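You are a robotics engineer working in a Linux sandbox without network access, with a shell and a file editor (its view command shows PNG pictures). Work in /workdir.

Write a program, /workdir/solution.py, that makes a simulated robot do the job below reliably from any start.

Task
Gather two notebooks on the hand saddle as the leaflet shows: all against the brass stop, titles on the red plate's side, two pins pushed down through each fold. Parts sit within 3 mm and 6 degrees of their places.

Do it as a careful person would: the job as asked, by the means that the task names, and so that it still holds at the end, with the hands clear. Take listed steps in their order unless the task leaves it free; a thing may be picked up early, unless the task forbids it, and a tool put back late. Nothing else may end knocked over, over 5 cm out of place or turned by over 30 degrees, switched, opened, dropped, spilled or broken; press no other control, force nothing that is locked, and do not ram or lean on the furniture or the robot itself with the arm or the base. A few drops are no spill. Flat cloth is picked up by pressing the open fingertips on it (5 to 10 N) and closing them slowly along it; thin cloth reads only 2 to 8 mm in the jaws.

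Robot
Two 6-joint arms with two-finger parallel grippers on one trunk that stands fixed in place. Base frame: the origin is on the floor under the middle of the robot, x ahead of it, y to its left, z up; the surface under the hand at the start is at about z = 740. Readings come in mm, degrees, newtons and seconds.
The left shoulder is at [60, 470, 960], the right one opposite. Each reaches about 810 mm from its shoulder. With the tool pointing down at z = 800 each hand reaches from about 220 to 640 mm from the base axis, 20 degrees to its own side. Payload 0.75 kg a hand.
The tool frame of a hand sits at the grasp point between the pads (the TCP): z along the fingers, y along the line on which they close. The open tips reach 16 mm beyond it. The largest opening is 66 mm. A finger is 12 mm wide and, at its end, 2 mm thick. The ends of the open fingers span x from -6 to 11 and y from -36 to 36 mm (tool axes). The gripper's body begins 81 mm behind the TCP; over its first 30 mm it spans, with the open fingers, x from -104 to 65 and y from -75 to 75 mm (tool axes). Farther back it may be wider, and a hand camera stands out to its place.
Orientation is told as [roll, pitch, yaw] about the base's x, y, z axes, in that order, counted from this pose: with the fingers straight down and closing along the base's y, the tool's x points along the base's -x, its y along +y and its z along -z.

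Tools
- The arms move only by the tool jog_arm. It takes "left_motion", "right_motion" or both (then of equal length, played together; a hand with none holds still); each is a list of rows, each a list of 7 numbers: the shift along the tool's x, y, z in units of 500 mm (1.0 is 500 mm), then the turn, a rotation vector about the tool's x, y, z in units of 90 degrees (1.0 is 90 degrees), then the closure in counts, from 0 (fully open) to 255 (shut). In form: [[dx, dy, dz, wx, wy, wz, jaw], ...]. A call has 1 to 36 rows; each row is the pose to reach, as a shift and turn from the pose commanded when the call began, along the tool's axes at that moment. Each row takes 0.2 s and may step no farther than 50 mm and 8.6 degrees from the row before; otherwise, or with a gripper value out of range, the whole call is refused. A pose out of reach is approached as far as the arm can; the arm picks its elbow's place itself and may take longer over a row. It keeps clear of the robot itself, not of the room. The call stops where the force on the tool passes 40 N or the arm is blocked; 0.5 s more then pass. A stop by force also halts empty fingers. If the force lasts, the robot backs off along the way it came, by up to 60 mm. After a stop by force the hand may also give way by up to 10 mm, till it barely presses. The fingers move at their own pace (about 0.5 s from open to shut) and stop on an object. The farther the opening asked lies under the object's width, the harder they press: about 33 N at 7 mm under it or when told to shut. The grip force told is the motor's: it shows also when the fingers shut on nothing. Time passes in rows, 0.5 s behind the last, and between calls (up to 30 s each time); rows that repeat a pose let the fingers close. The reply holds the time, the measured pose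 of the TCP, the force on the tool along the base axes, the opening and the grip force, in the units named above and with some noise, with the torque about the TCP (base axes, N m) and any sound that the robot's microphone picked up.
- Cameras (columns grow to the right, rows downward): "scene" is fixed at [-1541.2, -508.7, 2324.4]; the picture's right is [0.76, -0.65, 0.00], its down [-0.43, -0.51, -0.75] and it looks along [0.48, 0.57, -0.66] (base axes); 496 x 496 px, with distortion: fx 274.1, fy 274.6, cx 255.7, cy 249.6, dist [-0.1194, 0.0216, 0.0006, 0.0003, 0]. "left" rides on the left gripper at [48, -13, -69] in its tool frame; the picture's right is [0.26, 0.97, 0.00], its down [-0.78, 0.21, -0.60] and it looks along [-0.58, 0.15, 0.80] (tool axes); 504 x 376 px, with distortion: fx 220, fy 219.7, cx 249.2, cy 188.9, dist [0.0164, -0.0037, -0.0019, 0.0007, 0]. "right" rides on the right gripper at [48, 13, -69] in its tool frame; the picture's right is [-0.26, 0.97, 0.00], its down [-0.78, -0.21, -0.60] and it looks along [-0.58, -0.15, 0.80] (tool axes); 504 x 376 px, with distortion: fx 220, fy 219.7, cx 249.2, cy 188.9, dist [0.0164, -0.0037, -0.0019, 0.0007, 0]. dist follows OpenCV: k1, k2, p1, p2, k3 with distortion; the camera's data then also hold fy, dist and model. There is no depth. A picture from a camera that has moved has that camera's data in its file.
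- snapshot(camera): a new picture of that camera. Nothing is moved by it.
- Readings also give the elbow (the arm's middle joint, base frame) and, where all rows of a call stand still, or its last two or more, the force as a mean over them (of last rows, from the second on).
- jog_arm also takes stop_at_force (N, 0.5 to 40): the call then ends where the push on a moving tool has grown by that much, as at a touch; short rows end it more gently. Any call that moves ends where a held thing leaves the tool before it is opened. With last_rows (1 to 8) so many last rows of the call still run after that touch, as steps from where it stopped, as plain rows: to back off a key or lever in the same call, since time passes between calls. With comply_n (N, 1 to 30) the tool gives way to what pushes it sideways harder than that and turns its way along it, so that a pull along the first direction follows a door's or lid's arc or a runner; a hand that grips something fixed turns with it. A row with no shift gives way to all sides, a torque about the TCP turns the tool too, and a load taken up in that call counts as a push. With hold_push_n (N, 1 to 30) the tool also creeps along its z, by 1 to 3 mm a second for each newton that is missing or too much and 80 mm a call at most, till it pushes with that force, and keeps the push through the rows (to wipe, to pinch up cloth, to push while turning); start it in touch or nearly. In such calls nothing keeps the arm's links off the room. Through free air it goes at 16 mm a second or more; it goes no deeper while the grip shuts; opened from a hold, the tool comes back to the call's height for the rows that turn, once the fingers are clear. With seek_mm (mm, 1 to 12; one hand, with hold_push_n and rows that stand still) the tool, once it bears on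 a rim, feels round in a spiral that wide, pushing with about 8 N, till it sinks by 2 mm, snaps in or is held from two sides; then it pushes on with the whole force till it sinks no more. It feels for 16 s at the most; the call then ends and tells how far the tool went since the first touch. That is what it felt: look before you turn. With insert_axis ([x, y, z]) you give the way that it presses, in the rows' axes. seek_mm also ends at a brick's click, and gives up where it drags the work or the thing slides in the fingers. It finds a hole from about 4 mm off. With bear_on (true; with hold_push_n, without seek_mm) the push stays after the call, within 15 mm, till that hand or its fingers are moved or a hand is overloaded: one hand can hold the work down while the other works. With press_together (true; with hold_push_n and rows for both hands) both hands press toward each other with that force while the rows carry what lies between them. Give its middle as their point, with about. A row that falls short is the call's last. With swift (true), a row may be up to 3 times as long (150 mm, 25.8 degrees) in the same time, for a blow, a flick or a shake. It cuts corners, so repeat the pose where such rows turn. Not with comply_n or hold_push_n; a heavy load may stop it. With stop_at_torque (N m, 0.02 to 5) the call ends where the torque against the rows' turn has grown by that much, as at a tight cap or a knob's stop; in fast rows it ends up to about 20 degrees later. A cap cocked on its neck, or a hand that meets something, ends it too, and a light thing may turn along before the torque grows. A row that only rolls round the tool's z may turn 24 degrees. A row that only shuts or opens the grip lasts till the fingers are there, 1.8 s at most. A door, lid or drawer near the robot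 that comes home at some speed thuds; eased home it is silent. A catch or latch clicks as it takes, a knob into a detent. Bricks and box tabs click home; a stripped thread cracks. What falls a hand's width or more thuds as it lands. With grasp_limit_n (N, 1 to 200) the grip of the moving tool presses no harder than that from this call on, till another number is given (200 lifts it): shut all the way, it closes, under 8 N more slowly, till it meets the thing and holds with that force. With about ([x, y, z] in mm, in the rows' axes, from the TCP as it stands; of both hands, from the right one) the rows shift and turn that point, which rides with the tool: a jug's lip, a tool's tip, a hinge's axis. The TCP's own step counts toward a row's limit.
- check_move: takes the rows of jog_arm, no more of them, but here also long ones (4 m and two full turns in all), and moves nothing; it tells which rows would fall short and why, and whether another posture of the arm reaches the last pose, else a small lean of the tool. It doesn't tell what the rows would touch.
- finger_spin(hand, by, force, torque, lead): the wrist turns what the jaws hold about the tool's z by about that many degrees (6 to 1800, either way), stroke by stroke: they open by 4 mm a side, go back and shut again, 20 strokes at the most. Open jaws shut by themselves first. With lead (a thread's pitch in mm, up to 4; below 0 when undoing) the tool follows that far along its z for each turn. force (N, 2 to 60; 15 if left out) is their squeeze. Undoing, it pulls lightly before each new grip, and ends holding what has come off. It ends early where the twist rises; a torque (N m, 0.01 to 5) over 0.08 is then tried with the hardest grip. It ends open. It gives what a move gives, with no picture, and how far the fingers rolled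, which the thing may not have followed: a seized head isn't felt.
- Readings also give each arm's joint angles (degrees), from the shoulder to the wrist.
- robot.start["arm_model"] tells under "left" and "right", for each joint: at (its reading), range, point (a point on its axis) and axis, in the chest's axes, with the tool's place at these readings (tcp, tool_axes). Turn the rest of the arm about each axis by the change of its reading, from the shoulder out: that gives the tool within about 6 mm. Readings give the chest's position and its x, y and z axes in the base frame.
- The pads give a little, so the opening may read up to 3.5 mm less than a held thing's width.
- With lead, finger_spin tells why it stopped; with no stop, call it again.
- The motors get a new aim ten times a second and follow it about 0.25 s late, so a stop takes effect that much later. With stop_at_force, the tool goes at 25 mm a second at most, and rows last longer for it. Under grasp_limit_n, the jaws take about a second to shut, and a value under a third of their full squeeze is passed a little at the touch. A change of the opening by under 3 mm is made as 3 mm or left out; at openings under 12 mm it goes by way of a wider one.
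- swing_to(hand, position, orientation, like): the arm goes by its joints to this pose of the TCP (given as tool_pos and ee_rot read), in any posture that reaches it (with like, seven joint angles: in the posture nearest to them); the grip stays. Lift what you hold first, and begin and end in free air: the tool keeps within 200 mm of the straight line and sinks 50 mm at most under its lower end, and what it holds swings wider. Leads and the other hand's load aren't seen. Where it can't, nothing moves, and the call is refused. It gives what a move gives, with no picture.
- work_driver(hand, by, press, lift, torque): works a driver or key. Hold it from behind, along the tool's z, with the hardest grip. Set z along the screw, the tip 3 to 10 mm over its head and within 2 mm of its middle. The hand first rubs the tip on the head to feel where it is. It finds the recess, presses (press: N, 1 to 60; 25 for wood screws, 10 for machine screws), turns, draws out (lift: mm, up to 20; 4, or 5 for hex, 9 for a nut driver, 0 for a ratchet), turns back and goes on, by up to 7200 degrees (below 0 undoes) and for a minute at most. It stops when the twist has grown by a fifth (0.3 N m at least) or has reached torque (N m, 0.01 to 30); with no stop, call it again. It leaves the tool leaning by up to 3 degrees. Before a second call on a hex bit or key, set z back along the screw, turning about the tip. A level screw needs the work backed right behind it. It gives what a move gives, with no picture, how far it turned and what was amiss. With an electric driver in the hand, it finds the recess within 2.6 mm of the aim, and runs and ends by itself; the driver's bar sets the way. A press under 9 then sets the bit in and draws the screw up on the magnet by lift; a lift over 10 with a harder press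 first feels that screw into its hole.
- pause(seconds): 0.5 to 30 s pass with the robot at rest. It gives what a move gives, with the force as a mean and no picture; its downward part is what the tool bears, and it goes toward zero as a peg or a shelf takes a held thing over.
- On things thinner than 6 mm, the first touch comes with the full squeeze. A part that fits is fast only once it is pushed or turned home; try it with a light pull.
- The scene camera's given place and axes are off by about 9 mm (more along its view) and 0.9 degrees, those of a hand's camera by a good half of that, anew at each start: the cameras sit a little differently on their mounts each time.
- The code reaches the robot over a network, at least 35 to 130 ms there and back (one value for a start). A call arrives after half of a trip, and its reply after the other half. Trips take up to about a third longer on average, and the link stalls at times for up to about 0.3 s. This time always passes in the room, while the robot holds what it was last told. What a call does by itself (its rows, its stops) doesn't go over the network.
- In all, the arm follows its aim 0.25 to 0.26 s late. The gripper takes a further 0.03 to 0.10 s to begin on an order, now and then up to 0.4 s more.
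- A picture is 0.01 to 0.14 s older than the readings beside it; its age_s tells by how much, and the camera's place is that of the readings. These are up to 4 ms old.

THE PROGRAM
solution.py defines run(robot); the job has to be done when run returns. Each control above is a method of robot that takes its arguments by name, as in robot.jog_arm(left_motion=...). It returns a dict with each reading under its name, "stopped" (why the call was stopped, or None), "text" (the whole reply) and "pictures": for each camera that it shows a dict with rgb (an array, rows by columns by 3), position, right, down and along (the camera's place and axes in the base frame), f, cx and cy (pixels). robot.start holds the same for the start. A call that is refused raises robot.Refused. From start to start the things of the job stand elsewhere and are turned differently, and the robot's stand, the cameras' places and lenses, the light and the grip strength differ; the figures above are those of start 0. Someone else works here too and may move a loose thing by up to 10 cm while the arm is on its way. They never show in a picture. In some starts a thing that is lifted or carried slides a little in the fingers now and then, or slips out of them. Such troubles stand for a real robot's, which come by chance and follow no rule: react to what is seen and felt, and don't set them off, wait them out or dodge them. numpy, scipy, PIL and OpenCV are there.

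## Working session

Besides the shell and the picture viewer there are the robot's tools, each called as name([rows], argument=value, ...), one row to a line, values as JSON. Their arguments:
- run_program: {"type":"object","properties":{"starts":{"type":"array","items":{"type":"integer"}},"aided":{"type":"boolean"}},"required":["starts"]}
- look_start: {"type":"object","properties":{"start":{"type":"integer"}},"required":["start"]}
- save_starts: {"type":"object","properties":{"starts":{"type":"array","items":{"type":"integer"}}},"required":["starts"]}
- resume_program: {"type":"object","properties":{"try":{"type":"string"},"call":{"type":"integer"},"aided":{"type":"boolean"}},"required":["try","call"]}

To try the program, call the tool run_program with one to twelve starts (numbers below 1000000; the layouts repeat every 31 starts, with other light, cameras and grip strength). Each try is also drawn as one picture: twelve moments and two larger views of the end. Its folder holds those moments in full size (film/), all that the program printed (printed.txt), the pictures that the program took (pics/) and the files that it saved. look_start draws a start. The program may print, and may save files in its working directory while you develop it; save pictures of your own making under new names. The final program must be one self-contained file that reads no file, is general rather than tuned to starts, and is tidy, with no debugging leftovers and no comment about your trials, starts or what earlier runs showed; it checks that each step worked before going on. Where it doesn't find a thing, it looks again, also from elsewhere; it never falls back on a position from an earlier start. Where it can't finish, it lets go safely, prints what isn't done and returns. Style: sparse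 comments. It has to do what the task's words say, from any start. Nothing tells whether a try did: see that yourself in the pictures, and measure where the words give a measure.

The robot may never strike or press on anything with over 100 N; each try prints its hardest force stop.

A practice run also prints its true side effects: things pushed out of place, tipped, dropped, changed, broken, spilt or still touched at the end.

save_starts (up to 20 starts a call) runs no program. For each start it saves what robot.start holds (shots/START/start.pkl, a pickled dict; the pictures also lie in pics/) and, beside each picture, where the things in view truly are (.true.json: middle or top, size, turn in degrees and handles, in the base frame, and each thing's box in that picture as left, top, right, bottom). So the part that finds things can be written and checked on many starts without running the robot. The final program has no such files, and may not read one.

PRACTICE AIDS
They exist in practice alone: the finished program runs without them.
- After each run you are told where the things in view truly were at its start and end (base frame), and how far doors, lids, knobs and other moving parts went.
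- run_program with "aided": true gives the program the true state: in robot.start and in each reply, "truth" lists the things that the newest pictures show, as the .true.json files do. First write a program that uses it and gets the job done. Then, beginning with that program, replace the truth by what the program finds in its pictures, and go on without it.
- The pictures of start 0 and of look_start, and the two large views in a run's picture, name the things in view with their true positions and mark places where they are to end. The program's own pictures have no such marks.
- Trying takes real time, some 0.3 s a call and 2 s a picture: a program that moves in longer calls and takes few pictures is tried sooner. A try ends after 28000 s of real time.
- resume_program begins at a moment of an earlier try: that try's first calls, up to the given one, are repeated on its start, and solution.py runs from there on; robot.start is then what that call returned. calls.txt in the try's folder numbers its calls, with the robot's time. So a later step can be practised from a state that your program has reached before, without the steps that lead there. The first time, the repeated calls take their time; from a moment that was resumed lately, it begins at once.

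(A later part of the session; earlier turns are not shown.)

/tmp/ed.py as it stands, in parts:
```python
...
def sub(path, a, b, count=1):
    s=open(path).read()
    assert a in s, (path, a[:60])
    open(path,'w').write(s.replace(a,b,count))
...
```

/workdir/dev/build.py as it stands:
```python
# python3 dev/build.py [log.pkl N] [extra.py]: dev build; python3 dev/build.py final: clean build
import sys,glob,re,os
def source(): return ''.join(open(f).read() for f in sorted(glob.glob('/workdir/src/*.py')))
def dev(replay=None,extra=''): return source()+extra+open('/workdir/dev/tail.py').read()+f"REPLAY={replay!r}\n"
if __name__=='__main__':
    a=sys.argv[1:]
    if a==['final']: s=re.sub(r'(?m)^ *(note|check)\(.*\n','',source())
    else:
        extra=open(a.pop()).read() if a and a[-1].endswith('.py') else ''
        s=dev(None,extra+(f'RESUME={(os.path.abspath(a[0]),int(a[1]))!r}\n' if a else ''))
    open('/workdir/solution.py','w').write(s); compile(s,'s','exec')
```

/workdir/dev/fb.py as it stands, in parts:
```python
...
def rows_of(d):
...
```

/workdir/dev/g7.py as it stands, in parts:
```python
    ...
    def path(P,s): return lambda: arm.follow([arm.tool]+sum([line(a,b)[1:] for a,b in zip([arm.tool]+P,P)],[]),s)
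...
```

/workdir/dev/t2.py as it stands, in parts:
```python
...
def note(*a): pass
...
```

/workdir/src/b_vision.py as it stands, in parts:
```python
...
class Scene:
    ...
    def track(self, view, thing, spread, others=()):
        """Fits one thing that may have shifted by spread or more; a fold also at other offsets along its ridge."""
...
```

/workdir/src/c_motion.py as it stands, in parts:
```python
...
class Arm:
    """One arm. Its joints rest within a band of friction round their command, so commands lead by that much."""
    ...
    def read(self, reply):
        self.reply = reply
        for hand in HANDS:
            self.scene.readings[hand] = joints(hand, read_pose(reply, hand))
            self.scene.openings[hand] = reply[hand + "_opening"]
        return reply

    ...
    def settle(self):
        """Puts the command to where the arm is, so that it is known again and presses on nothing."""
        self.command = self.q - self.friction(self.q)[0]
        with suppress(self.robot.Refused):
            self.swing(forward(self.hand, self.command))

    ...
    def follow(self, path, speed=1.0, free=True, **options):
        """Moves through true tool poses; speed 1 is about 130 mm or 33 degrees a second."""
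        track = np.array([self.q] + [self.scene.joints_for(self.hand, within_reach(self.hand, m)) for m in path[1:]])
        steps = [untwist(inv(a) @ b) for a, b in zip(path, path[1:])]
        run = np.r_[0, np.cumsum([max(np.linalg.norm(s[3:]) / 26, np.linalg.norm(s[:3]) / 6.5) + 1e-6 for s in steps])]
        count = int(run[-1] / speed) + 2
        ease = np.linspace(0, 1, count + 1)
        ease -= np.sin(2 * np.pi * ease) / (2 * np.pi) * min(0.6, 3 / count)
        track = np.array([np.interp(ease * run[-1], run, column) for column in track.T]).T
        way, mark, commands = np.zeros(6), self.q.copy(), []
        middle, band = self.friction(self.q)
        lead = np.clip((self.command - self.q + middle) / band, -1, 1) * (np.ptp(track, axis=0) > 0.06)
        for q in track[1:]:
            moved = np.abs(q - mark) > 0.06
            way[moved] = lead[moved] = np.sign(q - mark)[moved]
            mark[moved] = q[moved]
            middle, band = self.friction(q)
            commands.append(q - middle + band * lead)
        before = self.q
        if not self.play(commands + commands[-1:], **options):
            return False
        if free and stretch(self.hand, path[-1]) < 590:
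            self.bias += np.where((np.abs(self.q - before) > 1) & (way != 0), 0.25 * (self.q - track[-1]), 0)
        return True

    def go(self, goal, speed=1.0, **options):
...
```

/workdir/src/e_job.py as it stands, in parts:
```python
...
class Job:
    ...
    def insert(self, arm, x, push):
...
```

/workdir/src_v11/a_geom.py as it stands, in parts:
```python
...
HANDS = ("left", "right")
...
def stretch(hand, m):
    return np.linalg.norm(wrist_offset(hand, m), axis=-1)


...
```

```bash
cd /workdir; cat src/a_geom.py; cat dev/tail.py; cat /tmp/fb2.py; cat dev/fb.py
```

```text
"""Gathers two notebooks on the hand saddle and pins them through their folds.

Lengths are in mm and angles in degrees. The hand cameras fit edge models of the
things; one filter keeps their poses together with the errors of both arms.
"""
import copy
import itertools
from collections import namedtuple
from contextlib import suppress

import cv2
import numpy as np
from scipy.ndimage import gaussian_filter1d
from scipy.optimize import least_squares, linear_sum_assignment
from scipy.spatial import ConvexHull
from scipy.spatial.transform import Rotation

HANDS = ("left", "right")
SIDE = {"left": 1, "right": -1}
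TABLE_Z, BOARD_Z = 740.0, 752.0
UPPER_ARM, FOREARM, HAND_LENGTH = np.array([59.55, 0, 300]), 300.0, 199.75
TIP = np.array([3.2, 0, 16])
OPEN = 66.0
REACH, STEADY_REACH = 598.0, 587.0  # from shoulder to wrist; a straighter arm wanders
JOINT_LOW, JOINT_HIGH = np.array([-175, -104, 2, -175, 0, -175]), np.array([175, 70, 178, 175, 126, 175])

FOLDS = ("section", "cover")
FOLD_LENGTH, FOLD_HEIGHT, FOLD_HOLE = 140.0, 86.0, 35.0
RIDGE_Z, STOP_HALF = 122.4, 4.0
SEAT_HEIGHTS = (41.0, 45.0, 49.0, 53.0)
HOLE_Z, PIN_SEAT_Z = SEAT_HEIGHTS[-1] + FOLD_HEIGHT, 157.0
PIN_LENGTH, PIN_HEAD, SHAFT_RADIUS, BLOCK_Z = 60.0, 16.0, 1.2, 774.0
SLOPE = np.tan(np.radians(20))


class Trouble(Exception):
    """A step did not work and may be tried again."""


class Impasse(Exception):
    """The job cannot go on."""


def expect(condition, trouble):
    if not condition:
        raise Trouble(trouble)


# ---------------------------------------------------------------- geometry

def pose(rot=np.eye(3), pos=(0, 0, 0)):
    m = np.eye(4)
    m[:3, :3], m[:3, 3] = rot, pos
    return m


def shift(x=0.0, y=0.0, z=0.0):
    return pose(pos=(x, y, z))


def turn(axis, angle):
    c, s = np.cos(np.radians(angle)), np.sin(np.radians(angle))
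    i, j = (axis + 1) % 3, (axis + 2) % 3
    m = np.eye(4)
    m[i, i], m[i, j], m[j, i], m[j, j] = c, -s, s, c
    return m


def twist(v):
    return pose(Rotation.from_rotvec(v[:3], degrees=True).as_matrix(), v[3:])


def untwist(m):
    return np.r_[Rotation.from_matrix(m[:3, :3]).as_rotvec(degrees=True), m[:3, 3]]


def inv(m):
    return pose(m[:3, :3].T, -m[:3, :3].T @ m[:3, 3])


def apply(m, points):
    return np.asarray(points, float) @ m[:3, :3].T + m[:3, 3]


def blend(a, b, t):
    step = untwist(inv(a) @ b)
    return a @ twist(step * t)


def unit(v):
    return v / np.maximum(np.linalg.norm(v, axis=-1, keepdims=True), 1e-9)


def heading(m):
    return np.degrees(np.arctan2(m[1, 0], m[0, 0]))


def standing(x, y, yaw, z=BOARD_Z):
    return shift(x, y, z) @ turn(2, yaw)


def grid(*axes):
    return np.stack(np.meshgrid(*axes, indexing="ij"), -1).reshape(-1, len(axes)).astype(float)


DOWN = turn(1, 180)


def pointing(pos, yaw, lean=0.0):
    """Tool pose, fingers down; a positive lean takes the wrist to the camera's side."""
    return shift(*pos) @ turn(2, yaw) @ DOWN @ turn(1, -lean)


def shoulder(hand):
    return np.array([60.0, 470.0 * SIDE[hand], 960.0])


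def links(hand, q):
    s = -SIDE[hand]
    upper = shift(*shoulder(hand)) @ turn(2, s * q[0]) @ turn(1, q[1])
    elbow = upper @ shift(*UPPER_ARM) @ turn(1, q[2])
    wrist = elbow @ shift(z=FOREARM) @ turn(2, s * q[3]) @ turn(1, q[4])
    return upper, elbow, wrist, wrist @ turn(2, s * q[5]) @ shift(z=HAND_LENGTH)


def forward(hand, q):
    return links(hand, q)[3]


def wrist_offset(hand, m):
    return m[..., :3, 3] - HAND_LENGTH * m[..., :3, 2] - shoulder(hand)


def stretch(hand, m):
    return np.linalg.norm(wrist_offset(hand, m), axis=-1)


def joints(hand, m):
    """Joint angles, elbow up, for one tool pose or a stack of them."""
    s, w = -SIDE[hand], wrist_offset(hand, m)
    upper, crank = np.linalg.norm(UPPER_ARM), np.arctan2(UPPER_ARM[0], UPPER_ARM[2])
    bend = np.arccos(np.clip(((w * w).sum(-1) - upper ** 2 - FOREARM ** 2) / (2 * upper * FOREARM), -1, 1))
    lift = (np.arctan2(np.hypot(w[..., 0], w[..., 1]), w[..., 2])
            - np.arctan2(FOREARM * np.sin(bend), upper + FOREARM * np.cos(bend)))
    pan = np.arctan2(w[..., 1], w[..., 0])
    r = np.swapaxes(Rotation.from_euler("ZY", np.stack([pan, lift + bend], -1)).as_matrix(), -1, -2) @ m[..., :3, :3]
    return np.degrees(np.stack([s * pan, lift - crank, bend + crank, s * np.arctan2(r[..., 1, 2], r[..., 0, 2]),
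                                np.arccos(np.clip(r[..., 2, 2], -1, 1)), s * np.arctan2(r[..., 2, 1], -r[..., 2, 0])], -1))


def within_reach(hand, m, limit=REACH + 2):
    """The pose, leant about its TCP toward the shoulder as far as is needed to reach it."""
    for _ in range(8):
        excess = stretch(hand, m) - limit
        if excess < 0.05:
            break
        axis = np.cross(m[:3, 2], unit(wrist_offset(hand, m)))
        angle = min(excess / HAND_LENGTH / max(np.linalg.norm(axis), 0.2), 0.3)
        m = pose(Rotation.from_rotvec(unit(axis) * angle).as_matrix() @ m[:3, :3], m[:3, 3])
    return m


def gravity_load(hand, q):
    """Rough weight torque (N m) on each joint."""
    upper, elbow, wrist, tool = links(hand, q)
    masses = [(8.0, upper[:3, 3] / 2 + elbow[:3, 3] / 2), (7.4, elbow[:3, 3] * 0.45 + wrist[:3, 3] * 0.55),
              (7.4, tool[:3, 3] - 120 * tool[:3, 2])]
    load = np.zeros(6)
    for k, (j, link) in enumerate(((1, upper), (2, elbow), (4, wrist))):
        arm = sum(weight * (at - link[:3, 3]) for weight, at in masses[k:])
        load[j] = (arm[0] * link[1, 1] - arm[1] * link[0, 1]) / 1000
    return load


def read_pose(reply, hand):
    rot = Rotation.from_euler("xyz", reply[hand + "_ee_rot"], degrees=True).as_matrix()
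    return pose(rot, reply[hand + "_tool_pos"]) @ DOWN


def camera_pose(picture):
    u, _, vt = np.linalg.svd(np.array([picture["right"], picture["down"], picture["along"]], float).T)
    return pose(u @ vt, picture["position"])


def climb(score, mean, spread, rounds=8, count=600):
    """Cross-entropy search for the arguments with the highest score."""
    rng = np.random.default_rng(0)
    mean, spread = np.array(mean, float), np.array(spread, float)
    best, top, floor = mean, -np.inf, spread * 0.03
    for _ in range(rounds):
        tries = mean + rng.normal(size=(count, len(mean))) * spread
        tries[0] = best
        scores = score(tries)
        order = np.argsort(-scores)
        best, top = tries[order[0]], scores[order[0]]
        elite = tries[order[:max(8, count // 30)]]
        mean, spread = elite[:len(elite) // 2].mean(0), 0.8 * elite.std(0) + 0.15 * spread + floor
    return best, top


# ---------------------------------------------------------------- shapes

class Shape:
    """Edges with the normals of their two faces, the triangles that hide things, and convex hulls."""

    def __init__(self, *prisms):
        self.edges, self.face_a, self.face_b, self.crease, self.triangles = (
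            np.concatenate(part) for part in zip(*prisms))
        self.hulls = [hull(part[0].reshape(-1, 3)) for part in prisms]


def hull(points):
    """Rows of normal and offset, so that the largest product with a point is about its distance."""
    normals = np.unique(np.r_[ConvexHull(points).equations[:, :3], np.eye(3), -np.eye(3)].round(5), axis=0)
    return np.c_[normals, -(points @ normals.T).max(0)]


def prism(profile, x0, x1, place=np.eye(4), creases=(True, True), caps=True):
    a = np.array(profile, float)
    b, n = np.roll(a, -1, 0), len(a)
    normal = unit(np.c_[np.zeros(n), (b - a)[:, 1], -(b - a)[:, 0]]) @ place[:3, :3].T
    along = np.tile(place[:3, 0], (n, 1))
    a0, a1, b0, b1 = (apply(place, np.c_[np.full(n, x), p]) for p in (a, b) for x in (x0, x1))
    edges = np.concatenate([np.stack(pair, 1) for pair in ((a0, a1), (a0, b0), (a1, b1))])
    triangles = [np.stack((a0, a1, b1), 1), np.stack((a0, b1, b0), 1)]
    if caps:
        triangles += [np.array([(p[0], p[i], p[i + 1]) for i in range(1, n - 1)]) for p in (a0, a1)]
    return (edges, np.r_[normal, normal, normal], np.r_[np.roll(normal, 1, 0), -along, along],
            np.repeat(creases, (n, 2 * n)), np.concatenate(triangles))


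def mirrored(half):
    return list(half) + [(-y, z) for y, z in half[::-1] if y]


def fold_shape(foot, card):
    outline = mirrored([(foot - card * 0.94, 0), (foot, card * 0.34), (1.41, 85.0), (0.83, 85.75), (0, FOLD_HEIGHT)])
    return Shape(prism(outline + [(0, 84.4)], -FOLD_LENGTH / 2, FOLD_LENGTH / 2, creases=(False, False), caps=False))


def ring(radius, count=16):
    angles = np.arange(count) * 2 * np.pi / count
    return np.c_[np.cos(angles), np.sin(angles)] * radius


SHAPES = {
    "board": Shape(prism(mirrored([(160, -12), (160, 0)]), -420, 420)),
    "saddle": Shape(prism(mirrored([(54.6, 0), (54.6, 12.6)]), -164.4, 164.4),
                    prism(mirrored([(40.7, 12.6), (1.3, RIDGE_Z)]), -154.8, 154.8),
                    prism(mirrored([(52.5, 12.6), (7.1, 144)]), -3.7, 3.7)),
    "section": fold_shape(32.4, 1.2),
    "cover": fold_shape(32.0, 0.9),
    "pin": Shape(prism(ring(6.4), -PIN_HEAD + 0.15, -0.15, turn(1, -90), creases=(False, False))),
}
TABLE = np.array([(0, 0, 1, -TABLE_Z)])
LEAFLET = hull(np.r_[grid((-300, 300), (220, 520), [-12]), grid((-300, 300), (365, 520), [280])])
AROUND_BOARD = [LEAFLET, hull(grid((-900, -585), (-20, 520), (-12, 280))), np.array([(-1, 0, 0, 640)])]
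ROBOT = [hull(grid((-300, 180), (-650, 650), (740, 840)))] + [hull(grid((0, 130), (400 * s, 540 * s), (840, 1000))) for s in (1, -1)]
PIN_BLOCK = hull(grid((-12, 12), (-12, 12), (-PIN_LENGTH, -38)))


def hidden(eye, points, triangles):
    rays, a = points - eye, triangles[:, 0]
    e1, e2, s = triangles[:, 1] - a, triangles[:, 2] - a, eye - a
    det = -rays @ np.cross(e1, e2).T
    det[np.abs(det) < 1e-9] = 1e-9
    q = np.cross(s, e1)
    u, v, t = rays @ np.cross(e2, s).T / det, rays @ q.T / det, (e2 * q).sum(1) / det
    ahead = (1 - t) * np.linalg.norm(rays, axis=1)[:, None] > 1.0
    return ((u >= 0) & (v >= 0) & (u + v <= 1) & (t > 0) & ahead).any(1)


def finger_hulls(opening):
    """Convex pieces of both fingers, in the tool's frame."""
    blade = [(-1.7, 0, 16), (8.1, 0, 16), (8.1, 2.5, 16), (-1.7, 2.5, 16),
             (-24, 5.8, -45), (20.5, 5.8, -45), (20.5, 28.5, -45), (-24, 28.5, -45)]
    root = [(-19, 4.5, -30), (17.5, 4.5, -30), (17.5, 22, -30), (10, 38, -42), (0, 45, -52),
            (-30, 6, -70), (22, 6, -70), (20, 52, -70), (-30, 52, -70)]
    return [(np.array(piece, float) + (0, opening / 2 - 0.2, 0)) * (1, s, 1) for s in (1, -1) for piece in (blade, root)]


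BODY_BOXES = [grid(*spans) for spans in (((-32, 32), (-75, 75), (-111, -72)), ((-104, 65), (-32, 32), (-125, -81)),
                                         ((34, 66), (-32, 32), (-81, -58)), ((-42, 42), (-42, 42), (-235, -125)))]


def finger_outline(opening):
    """Points on the outline of both fingertips, their tangents and a point inside the finger."""
    y = opening / 2 - 0.2
    lines = [((-1.7, y, 16), (-14.65, y + 3.5, -19), 12), ((-1.7, y, 16), (8.1, y, 16), 5),
             ((8.1, y + 2.33, 16), (13.1, y + 13.1, -9), 12)]
    rows = []
    for s in (1, -1):
        for a, b, count in lines:
            a, b = np.multiply(a, (1, s, 1)), np.multiply(b, (1, s, 1))
            rows += [(a + t * (b - a), unit(b - a), (3, s * (y + 2), 2)) for t in np.linspace(0.15, 0.85, count)]
    return [np.array(column, float) for column in zip(*rows)]


# ---- dev harness
import pickle, os, sys, traceback, time
np.set_printoptions(suppress=True,precision=1,linewidth=200,floatmode='fixed')
REC=None
np.set_printoptions(legacy='1.25')
def odd(job,thing):
    o=[f'{t.colour}{t.support:.2f}/{t.samples}' for t in job.scene.things if t is not thing and t.tracked and t.parent not in HANDS and t.samples>=20 and t.support<.45]
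    return ['odd']+o if o else []
def note(*a):
    if not a: return
    if REC is None or REC.r is None: print(f"[{len(REC.log) if REC else ''}]",*a)
    elif len(REC.log)>=len(REC.old):
        with open('notes.txt','a') as f: print(f"[{len(REC.log)}]",*a,file=f)
def describe(g):
    if g is None: return ''
    z=-g[:3,2]; return f"along{np.degrees(np.arcsin(z[0])):.0f} across{np.degrees(np.arctan2(z[1],z[2])):.0f} off{apply(g,TIP)[0]:.0f} cam{np.sign(g[0,0]):+.0f}"
def true_thing(thing,sc):
    c=apply(sc.frame(thing),(0,0,{'saddle':72,'pin':-30,'board':5}.get(thing.kind,43)))
    L=[x for x in REC.truth if x['name'].endswith(thing.kind) and (thing.kind in('saddle','board') or thing.colour in x['name'])]
    return min(L,key=lambda x:np.linalg.norm(x['centre']-c)) if L else None
def check(tag,job,thing):
    sc=job.scene; S=sc.frame(job.saddle); m=inv(S)@sc.frame(thing); k={'pin':-30}.get(thing.kind,43)
    o=f"{tag} {thing.colour} sup{thing.support:.2f}/{thing.samples} S{job.saddle.support:.2f}/{job.saddle.samples} est{apply(m,(0,0,k))} rpy{(Rotation.from_matrix(m[:3,:3]).as_euler('xyz',degrees=True)+90)%180-90}"
    t,s=true_thing(thing,sc),true_thing(job.saddle,sc)
    if t and s:
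        yaw=s['yaw']+180*(np.cos(np.radians(s['yaw']-heading(S)))<0)
        o+=f" true{apply(inv(standing(*s['centre'][:2],yaw)),t['centre'])} y{(t['yaw']-yaw+90)%180-90:.0f} t{t['tilt']}"
    if t and thing.parent in HANDS: o+=f" hand{apply(inv(sc.tool(thing.parent)),t['centre'])}"
    for h in HANDS:
        if job.arms[h].held: o+=f" F{job.arms[h].force} o{job.arms[h].opening}"
    note(o)
    if HOOK: HOOK(tag,job,thing)
HOOK=globals().get('HOOK')
def verdict(T):
    S=[x for x in T if x['name'].endswith('saddle')]
    if not S: return 'no saddle'
    B=inv(standing(*S[0]['centre'][:2],S[0]['yaw'])); good=0; bad=[]
    for x in T:
        c=apply(B,x['centre']); n=x['name']; dy=(x.get('yaw',0)-S[0]['yaw']+180)%360-180
        if n.endswith('register pin'): e=min(np.linalg.norm(c-(a,0,127)) for a in(-109,-39,39,109)); a=x['tilt']
        elif 'folded' in n:
            z=dict(white=84,yellow=88,blue=92).get(n.split()[0],96); xs=dict(teal=[-74],purple=[74]).get(n.split()[0],[-74,74])
            e=min(np.linalg.norm(c-(a,0,z)) for a in xs); a=max(x['tilt'],abs(dy if z==96 else (dy+90)%180-90))
        else: continue
        if e<2.4 and a<5: good+=1
        else: bad.append(f"{n.split()[0]}{c.round().astype(int)}a{a:.0f}")
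    return f"GOOD {good} bad {' '.join(bad[:4])}"
def _pack(r):
    r=dict(r)
    if r.get('pictures'): r['pictures']={k:dict(v,rgb=cv2.imencode('.png',np.asarray(v['rgb']))[1]) for k,v in r['pictures'].items()}
    return r
def _unpack(r):
    r=dict(r)
    if r.get('pictures'): r['pictures']={k:dict(v,rgb=cv2.imdecode(v['rgb'],1)) for k,v in r['pictures'].items()}
    return r
class EndOfLog(BaseException): pass
class Recorder:
    def __init__(s,robot,old=None,n=None):
        s.r=robot; s.log=[]; s.old=old['log'][:n] if old else []; s.truth=[]
        s.start=_unpack(old['start']) if old else robot.start
        s.Refused=robot.Refused if robot else type('Refused',(Exception,),{})
    def __getattr__(s,name):
        def call(**kw):
            def is_trim(n,kw):
                r=kw.get('left_motion') or kw.get('right_motion'); return n=='jog_arm' and len(r) in(2,4) and np.allclose(r[0],r[1])
            def key(n,kw):
                r=kw.get('left_motion') or kw.get('right_motion')
                return (n,kw.get('camera')) if not r else ('left_motion' in kw,is_trim(n,kw),r[0][6],'grasp_limit_n' in kw)
            k=len(s.log); j=k
            while j<len(s.old) and key(*s.old[j][:2])!=key(name,kw) and s.old[j][0]!='snapshot' and not(is_trim(name,kw)): j+=1
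            if j<len(s.old) and key(*s.old[j][:2])==key(name,kw) or j==len(s.old): s.log+=s.old[k:j]; k=j
            if k<len(s.old) and name=='jog_arm' and key(*s.old[k][:2])!=key(name,kw):
                return [e[2] for e in s.log if e[0]!='snapshot' and not isinstance(e[2],str)][-1]
            if k<len(s.old):
                if s.old[k][0]!=name: print('DIVERGED at',k,s.old[k][0],name); raise EndOfLog
                s.log.append(s.old[k]); r=s.old[k][2]
                if isinstance(r,str): raise s.Refused(r)
                r=_unpack(r)
            else:
                if s.r is None: raise EndOfLog
                try: r=getattr(s.r,name)(**kw)
                except s.Refused as e: s.log.append((name,kw,str(e))); note('REFUSED',name,e); raise
                s.log.append((name,kw,_pack(r)))
            if r.get('stopped'): note('STOPPED',r['stopped'])
            if r.get('truth') and name=='snapshot':
                t=r['truth']; s.truth=t['things'] if isinstance(t,dict) else t
            return r
        return call
_follow=Arm.follow
def _fo(self,*a,**k):
    if REC.old and len(REC.log)>=len(REC.old) and not getattr(self,'live',0):
        self.live=1; self.bias=np.zeros(6); self.settle()
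    return _follow(self,*a,**k)
Arm.follow=_fo
STATES={}
def get_state(job):
    sc=job.scene; T=sc.things; ix=lambda t:T.index(t) if isinstance(t,Thing) else t
    return copy.deepcopy(dict(scene={k:v for k,v in vars(sc).items() if k!='things'},things=[{k:ix(v) for k,v in vars(t).items() if k!='shape'} for t in T],
        arms={h:{k:ix(v) for k,v in vars(a).items() if k not in('robot','scene','reply')} for h,a in job.arms.items()},stacks={h:[ix(t) for t in s] for h,s in job.stacks.items()},pins=[ix(t) for t in job.pins],
        rest={k:getattr(job,k) for k in('holes','rounds','levels','pin_lean')}))
def set_state(job,s):
    sc=job.scene; T=sc.things; ob=lambda i:T[i] if isinstance(i,int) else i
    vars(sc).update(s['scene']); vars(job).update(s['rest'])
    for t,d in zip(T,s['things']): vars(t).update(d); t.parent=ob(t.parent)
    for h,d in s['arms'].items(): a=job.arms[h]; vars(a).update(d); a.held=ob(a.held); a.reply=REC.start
    job.stacks={h:[T[i] for i in v] for h,v in s['stacks'].items()}; job.pins=[T[i] for i in s['pins']]
def _keep(f):
    def g(job,*a):
        STATES.setdefault(len(REC.log),get_state(job)); return f(job,*a)
    return g
Job.gather,Job.fasten=_keep(Job.gather),_keep(Job.fasten)
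RESUME=globals().get('RESUME')
def resume(robot):
    log,n=RESUME; old=pickle.load(open(log,'rb')); s=old['states'][n] if 'states' in old else pickle.load(open(log+'.states','rb'))[n]
    REC.start=_unpack(old['start']); REC.log=old['log'][:n]; REC.truth=[]
    init=Job.__init__
    def i2(job,r): init(job,r); set_state(job,s)
    Job.__init__=i2
    def work(job):
        if hasattr(job,'assemble'): return job.assemble()
        while job.holes: job.persist(job.fasten)
    Job.work=work
_run=run
def run(robot):
    global REC
    REC=Recorder(robot,*((pickle.load(open(REPLAY[0],'rb')),REPLAY[1]) if REPLAY else ()))
    t0=time.process_time()
    if RESUME: resume(robot)
    try: _run(REC)
    except EndOfLog: pass
    except Exception as e:
        note(traceback.format_exc()); print('EXC',len(REC.log),repr(e))
    finally:
        if robot and 'truth' in robot.start: REC.old=[]; REC.snapshot(camera='scene'); print(verdict(REC.truth))
        note('cpu',round(time.process_time()-t0))
        if robot: pickle.dump(dict(start=_pack(REC.start),log=REC.log,states=STATES),open('log.pkl','wb'))
def truerr(job,pin):
    sc=job.scene; t,s=true_thing(pin,sc),true_thing(job.saddle,sc)
    if not(t and s): return ''
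    S=sc.frame(job.saddle); yaw=s['yaw']+180*(np.cos(np.radians(s['yaw']-heading(S)))<0); m=inv(S)@sc.frame(pin)
    return f"err{apply(m,(0,0,-30))-apply(inv(standing(*s['centre'][:2],yaw)),t['centre'])} tilt{np.degrees(np.arccos(m[2,2])):.0f}/{t['tilt']}"
import sys; sys.path[:0]=['.','dev']
exec(open('dev/fb.py').read().split("def rows_of")[0])
def go(d,h):
    L=pickle.load(open(d+'/log.pkl','rb'))['log']; cmd=None; was=0
    for k,(n,kw,r) in enumerate(L):
        if n=='snapshot' or isinstance(r,str): continue
        if n=='swing_to':
            if kw['hand']==h: cmd=pose(Rotation.from_euler('xyz',kw['orientation'],degrees=True).as_matrix(),kw['position'])@DOWN; Q=joints(h,np.array([cmd])); P=[cmd]
            else: continue
        elif h+'_motion' in kw:
            rows=kw[h+'_motion']; P=[cmd]+[cmd@twist(np.r_[np.array(x[3:6])*90,np.array(x[:3])*500]) for x in rows]; cmd=P[-1]; Q=joints(h,np.array(P))
        else: continue
        q=joints(h,read_pose(r,h)); G=gravity_load(h,q); E=q-Q[-1]-Arm.SAG*G; B=Arm.BAND+Arm.BAND_LOAD*np.abs(G); X=np.sign(E)*np.maximum(abs(E)-B,0)
        dm=untwist(inv(forward(h,Q[-1]+Arm.SAG*G))@forward(h,q)); big=np.abs(X).max()>0.8
        if big!=was or k%int(os.environ.get("EV",10**6))==0: print(d[-3:],h[0],k+1,n[:3],len(P)-1,'ON ' if big else 'off',X.round(1),'minq5',Q[:,4].min().round(),'maxq5',Q[:,4].max().round(),'reach',stretch(h,np.array(P)).max().round(),'dq',np.abs(np.diff(Q,axis=0)).max(initial=0).round(),(r['stopped'] or '')[:10], r[h+"_joint angles"])
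        was=big
for a in sys.argv[1:]: go('runs/'+a.split(':')[0],a.split(':')[1])
# friction bands per start: python3 dev/fb.py RUNPREFIX
import sys,pickle,glob; sys.path[:0]=['.','dev']
import build; exec(build.dev())
np.set_printoptions(precision=2)
def rows_of(d):
    L=pickle.load(open(d+'/log.pkl','rb'))['log']; cmd={}; last={}; out={h:[] for h in HANDS}
    for k,(n,kw,r) in enumerate(L):
        if n=='snapshot' or isinstance(r,str): continue
        if n=='swing_to':
            h=kw['hand']; cmd[h]=pose(Rotation.from_euler('xyz',kw['orientation'],degrees=True).as_matrix(),kw['position'])@DOWN
        else:
            h='left' if 'left_motion' in kw else 'right'; rows=kw[h+'_motion']
            if h not in cmd: continue
            P=[cmd[h]]+[cmd[h]@twist(np.r_[np.array(x[3:6])*90,np.array(x[:3])*500]) for x in rows]; cmd[h]=P[-1]
            Q=joints(h,np.array(P)); q=joints(h,read_pose(r,h))
            if r['stopped']: cmd.pop(h); continue
            if len(rows)>=6 and h in last:
                tailmove=Q[-1]-Q[max(len(Q)-6,0)]; mono=(np.abs(np.diff(Q[-6:],axis=0)).sum(0)<np.abs(tailmove)+0.02)
                way=np.sign(tailmove)*(np.abs(tailmove)>0.3)*mono*(np.abs(q-last[h])>1)
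                out[h].append((k+1,way,q-Q[-1],gravity_load(h,q),q))
        last[h]=joints(h,read_pose(r,h))
    return out
if __name__=='__main__':
  for d in sorted(glob.glob(f'runs/{sys.argv[1]}*')):
    out=rows_of(d)
    for h in HANDS:
        W,R,G=(np.array([x[i] for x in out[h]]) for i in (1,2,3)); E=R-Arm.SAG*G; B=Arm.BAND+Arm.BAND_LOAD*np.abs(G)
        ratio=[];mid=[];res=[]
        for j in range(6):
            ok=(W[:,j]!=0)&(np.abs(E[:,j])<3); A=np.c_[np.ones(ok.sum()),-W[ok,j]*B[ok,j]]
            x=least_squares(lambda x:A@x-E[ok,j],[0,1],loss='soft_l1',f_scale=.1).x; mid.append(x[0]); ratio.append(x[1]); res.append(np.percentile(np.abs(A@x-E[ok,j]),80))
        print(d[-3:],h[0],'ratio',np.array(ratio),'mid',np.array(mid),'res80',np.array(res))
```

```bash
cd /workdir; cat > /tmp/fb3.py <<'E'
import sys; sys.path[:0]=['.','dev']
exec(open('dev/fb.py').read().split("if __name__")[0])
for d in sorted(sum([glob.glob(f'runs/{a}*') for a in sys.argv[1:]],[])):
    out=rows_of(d)
    for h in HANDS:
        W,R,G=(np.array([x[i] for x in out[h]]) for i in (1,2,3)); E=R-Arm.SAG*G; B=Arm.BAND+Arm.BAND_LOAD*np.abs(G)
        X=np.maximum(abs(E)-B,0); m=X.max(1)
        print(d[5:],h[0],len(m),np.percentile(m,[50,80,90,95]),[(o[0],int(x.argmax())+1,round(x.max(),1)) for o,x in zip(out[h],X) if x.max()>0.6][:6],(m>0.6).sum())
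E
OMP_NUM_THREADS=1 OPENBLAS_NUM_THREADS=1 timeout 500 python3 /tmp/fb3.py 042 043
```

```text
042_start46 l 101 [0.26 0.41 0.48 0.57] [(55, 4, 0.7), (465, 6, 1.0), (474, 3, 0.6), (552, 3, 0.7), (575, 3, 0.8)] 5
042_start46 r 94 [0.28 0.47 0.63 0.86] [(23, 4, 1.1), (25, 4, 1.0), (146, 3, 0.6), (170, 6, 0.9), (172, 4, 0.7), (176, 3, 1.0)] 13
042_start47 l 13 [0.28 0.44 0.50 0.73] [(89, 1, 1.0)] 1
042_start47 r 15 [0.23 0.36 0.50 0.58] [(42, 6, 0.6)] 1
042_start50 l 43 [0.23 0.39 0.49 0.63] [(119, 4, 0.7), (376, 6, 0.6), (389, 1, 1.7)] 3
042_start50 r 64 [0.27 0.39 0.47 0.54] [(38, 3, 0.6), (402, 6, 0.7), (404, 6, 1.2)] 3
042_start51 l 21 [0.34 0.54 0.55 0.56] [(98, 1, 1.1)] 1
042_start51 r 20 [0.19 0.41 0.47 0.55] [(59, 6, 0.6)] 1
042_start55 l 102 [0.23 0.39 0.55 0.60] [(138, 6, 0.7), (288, 6, 1.2), (290, 6, 1.4), (350, 2, 0.6), (367, 1, 1.6), (393, 6, 2.0)] 7
042_start55 r 94 [0.25 0.39 0.53 0.75] [(38, 3, 0.7), (42, 4, 0.6), (54, 6, 1.6), (71, 3, 0.9), (193, 3, 1.1), (211, 3, 0.7)] 8
042_start59 l 79 [0.25 0.42 0.48 0.62] [(130, 6, 0.7), (137, 6, 0.6), (227, 6, 0.8), (264, 6, 0.7), (639, 3, 0.6), (697, 3, 0.6)] 7
042_start59 r 89 [0.28 0.46 0.64 0.95] [(54, 6, 0.9), (178, 4, 0.7), (186, 6, 0.8), (190, 1, 1.7), (194, 1, 1.5), (201, 4, 0.6)] 10
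042_start63 l 107 [0.30 0.49 0.58 0.69] [(156, 3, 1.0), (168, 4, 0.6), (199, 3, 1.2), (251, 3, 0.8), (274, 4, 0.7), (288, 3, 0.8)] 10
042_start63 r 106 [0.29 0.55 0.66 0.78] [(46, 6, 0.7), (50, 3, 2.4), (59, 3, 0.7), (73, 1, 0.6), (135, 6, 0.7), (137, 3, 0.6)] 18
042_start71 l 97 [0.30 0.41 0.57 0.70] [(161, 6, 0.7), (177, 1, 1.1), (188, 3, 0.7), (228, 6, 1.1), (240, 1, 0.9), (348, 4, 0.7)] 8
042_start71 r 110 [0.57 1.02 1.79 2.12] [(89, 3, 0.6), (93, 4, 0.6), (100, 3, 0.8), (261, 4, 0.6), (267, 3, 0.7), (271, 3, 0.6)] 52
043_start100 l 88 [0.27 0.56 4.30 8.82] [(131, 4, 4.6), (132, 6, 8.6), (134, 6, 35.1), (137, 6, 0.6), (144, 4, 0.6), (170, 6, 2.5)] 15
043_start100 r 148 [ 0.41  2.45  6.32 25.63] [(33, 4, 0.6), (46, 6, 1.7), (54, 4, 10.6), (57, 6, 177.5), (60, 4, 161.3), (63, 4, 12.2)] 55
043_start101 l 92 [0.40 0.80 1.42 5.94] [(110, 3, 0.8), (118, 6, 0.8), (123, 4, 0.7), (131, 4, 327.9), (132, 6, 5.3), (134, 4, 72.1)] 28
043_start101 r 118 [0.22 0.45 0.77 1.07] [(20, 3, 0.8), (82, 6, 0.6), (90, 4, 1.2), (195, 3, 0.8), (291, 1, 0.6), (301, 6, 0.8)] 18
043_start103 l 99 [0.32 0.59 0.77 4.98] [(74, 4, 0.8), (143, 4, 140.9), (145, 5, 4.2), (155, 5, 4.8), (160, 3, 6.6), (438, 6, 0.7)] 19
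043_start103 r 130 [ 0.28  2.35  7.67 15.02] [(46, 4, 0.6), (219, 4, 4.9), (220, 4, 2.9), (222, 6, 15.6), (223, 4, 6.3), (225, 4, 7.0)] 37
043_start104 l 106 [0.32 0.50 0.72 0.79] [(69, 6, 0.8), (78, 3, 0.8), (100, 1, 0.9), (106, 1, 0.9), (112, 1, 1.1), (191, 3, 0.6)] 15
043_start104 r 105 [0.28 0.55 0.82 1.30] [(30, 3, 0.6), (45, 4, 0.7), (53, 4, 3.7), (57, 6, 0.6), (61, 6, 0.9), (225, 4, 0.6)] 21
043_start93 l 99 [0.42 1.23 2.93 6.49] [(84, 4, 0.8), (107, 6, 0.9), (109, 4, 1.4), (111, 6, 0.9), (117, 6, 1.7), (144, 6, 0.8)] 34
043_start93 r 115 [ 0.27  0.71  1.87 24.54] [(49, 3, 0.6), (69, 6, 118.3), (180, 3, 0.7), (184, 3, 0.7), (205, 4, 0.9), (230, 6, 1.9)] 26
043_start95 l 105 [0.36 0.58 0.85 1.46] [(120, 6, 0.9), (137, 6, 0.6), (172, 6, 0.6), (174, 6, 1.1), (317, 4, 4.3), (319, 6, 1.5)] 21
043_start95 r 102 [0.32 0.63 0.86 2.24] [(48, 4, 0.6), (64, 6, 0.6), (72, 6, 3.4), (212, 4, 0.6), (232, 6, 1.1), (234, 4, 10.2)] 24
043_start96 l 118 [ 2.19  3.13  4.08 56.70] [(136, 6, 0.7), (148, 4, 125.7), (150, 5, 1.8), (160, 5, 2.0), (161, 5, 1.4), (165, 3, 6.9)] 100
043_start96 r 103 [0.25 0.48 0.71 1.35] [(56, 3, 0.8), (335, 6, 0.7), (337, 6, 2.7), (339, 6, 11.1), (344, 4, 0.7), (601, 6, 1.5)] 12
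043_start97 l 115 [ 0.57  1.56  2.89 15.29] [(79, 6, 0.9), (99, 6, 10.5), (100, 6, 64.4), (101, 6, 1.2), (103, 5, 1.4), (111, 6, 4.4)] 56
043_start97 r 118 [0.23 0.47 0.68 0.89] [(20, 4, 0.7), (53, 6, 2.0), (57, 4, 0.9), (229, 4, 1.0), (236, 6, 1.4), (269, 1, 1.0)] 13
043_start98 l 128 [0.67 1.29 1.79 2.21] [(139, 4, 0.8), (151, 6, 17.6), (153, 6, 1.9), (160, 6, 1.9), (165, 3, 3.5), (167, 3, 2.2)] 67
043_start98 r 88 [0.36 0.65 0.80 0.97] [(82, 3, 0.7), (98, 6, 0.7), (369, 3, 0.8), (379, 6, 1.3), (381, 6, 0.9), (383, 6, 1.0)] 21
043_start99 l 79 [0.24 0.47 0.54 0.74] [(291, 3, 0.6), (293, 3, 0.8), (323, 4, 0.8), (526, 6, 0.7), (562, 5, 0.8), (584, 4, 0.7)] 7
043_start99 r 105 [  0.71   3.22   9.76 133.19] [(34, 4, 0.7), (44, 6, 3.0), (52, 6, 18.7), (53, 6, 171.7), (54, 4, 2.3), (56, 5, 3.0)] 56
```

```bash
cd /workdir; cat dev/ed.py; python3 - <<'E'
import sys; sys.path.insert(0,'dev')
from ed import *
sub('src/c_motion.py','''        if free and stretch(self.hand, path[-1]) < 590:
            self.bias += np.where((np.abs(self.q - before) > 1) & (way != 0), 0.25 * (self.q - track[-1]), 0)
        return True
''','''        miss = (self.q - track[-1]) * (free and stretch(self.hand, path[-1]) < 590)
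        if np.abs(miss).max() > 1.2:
            note("resync", self.hand, miss)
            self.settle()
        else:
            self.bias += 0.25 * miss * ((np.abs(self.q - before) > 1) & (way != 0))
        return True
''')
E
grep -n "\.go(\|\.follow(" src/e_job.py | grep -v "free=False"
```

```text
import re
def sub(path, a, b, count=1):
    s=open(path).read()
    assert a in s, (path, a[:60])
    open(path,'w').write(s.replace(a,b,count))
def cut(path, a, z, b):
    s=open(path).read(); i=s.index(a); j=s.index(z,i) if z else len(s)
    open(path,'w').write(s[:i]+b+s[j:])
234:            expect(arm.go(self.scene.frame(fold) @ backed(plan, distance), speed), f"the way to the {fold} is blocked")
259:        arm.go(raised(arm.tool, 8), 0.15)
266:            arm.go(raised(closed, 8), 0.1)
312:        arm.go(tool(max(wide, 14), hover / 2), 0.5)
336:        arm.follow(way + line(way[-1], inward)[1:], 0.5)
367:            expect(arm.go(tool(max(self.gap(fold, half) + 7, OVERHANG + 4)), 0.3), f"the way to the {fold} is blocked")
386:        arm.go(raised(arm.tool, 30), 0.6)
392:            expect(arm.follow(line(arm.tool, way[0]) + way[1:], 0.4), f"the {thing} was stopped on its way")
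398:        arm.follow(line(arm.tool, raised(arm.tool, 60)) if thing.kind == "pin" else self.draw_back(arm), 0.5)
420:        arm.go(raised(arm.tool, 40), 0.6)
483:                expect(arm.go(tool(height), 0.4), "the way to a pin is blocked")
495:            if arm.go(raised(start, 40), 0.2, stop_at_force=22) or arm.tool[2, 3] > start[2, 3] + 28:
501:        arm.go(raised(start, 50), 0.4)
566:            arm.go(tool(9, aim), 0.2)
582:        arm.go(raised(arm.tool, 35), 0.4)
585:        arm.go(raised(arm.tool, 30), 0.6)
```

```bash
cd /workdir; rm -rf src_v12; cp -r src src_v12; python3 dev/build.py; cat dev/s.py
```

```text
# digest: python3 dev/s.py RUN... ; one line per run
import sys,re,numpy as np,glob
def vec(s,k):
    m=re.search(k+r'\[([^]]*)\]',s); return np.array(m.group(1).split(),float) if m else None
def digest(run,limit=1300):
    o=[]; first=None; last=None
    for l in open(f'runs/{run}/notes.txt'):
        m=re.match(r'\[(\d+)\] (.*)',l)
        if not m:
            if 'Error' in l: o.append(l.strip())
            continue
        n,t=m.groups(); w=t.split()
        if w[0]=='plan': o.append(f"|{n} {w[1][0]}{w[4][0].upper()}{'*' if w[7]=='SPINE' else ''}{float(w[5]):.0f}{'' if w[6]=='True' else '>'}"); first=None
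        elif t.startswith('pin plan'): o.append(f"|{n} P{w[3][0].upper()}{float(w[4]):.0f}"); first=None
        elif t.startswith('slide plan'): o.append('s')
        elif w[0]=='pinch': o.append('.')
        elif w[0]=='held' and vec(t,'hand') is not None:
            h=vec(t,'hand')
            if first is not None and np.linalg.norm(h-first)>2.5: o.append(f" ~{np.linalg.norm(h-first):.0f}")
            first=h
        elif w[0]=='left':
            e,r=vec(t,'est'),vec(t,'true')
            if r is not None and (np.abs(e-r).max()>1.8 or 75.5<abs(r[0])<95): o.append(f"({abs(e[0])-74:.1f}/{abs(r[0])-74:.1f})")
            elif r is None and 75<abs(e[0])<95: o.append(f"({abs(e[0])-74:.1f})")
        elif w[0]=='TROUBLE': o.append(f" !{n} "+' '.join(x for x in w[1:] if x!='the')+'!')
        elif w[0]=='STOPPED': o.append(f" {'LEFT' if 'left the tool' in t else 'STOP'}{n}")
        elif w[0]=='OVERSHOOT': o.append(f' ov{float(w[1]):.0f}')
        elif w[0] in('MISS','ASTRAY','REFUSED'): o.append(' '+w[0])
        elif w[0]=='survey' and int(n)>20: o.append('$')
        elif w[0]=='passage': o.append(f" pass{float(w[1]):.0f}")
        elif w[0]=='cpu': o.append(f" END{n} cpu{w[1]}")
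    s=''.join(o); return s if len(s)<limit else s[:limit]+'...'
if __name__=='__main__':
    for a in sys.argv[1:]:
        for d in sorted(glob.glob(f'runs/{a}*'),key=lambda d:int(d.split('start')[1])) if '_' not in a else ['runs/'+a]:
            r=d[5:]; print(r,digest(r),'::',open(d+'/printed.txt').read().strip().replace('\n',' / ')[-200:])
```

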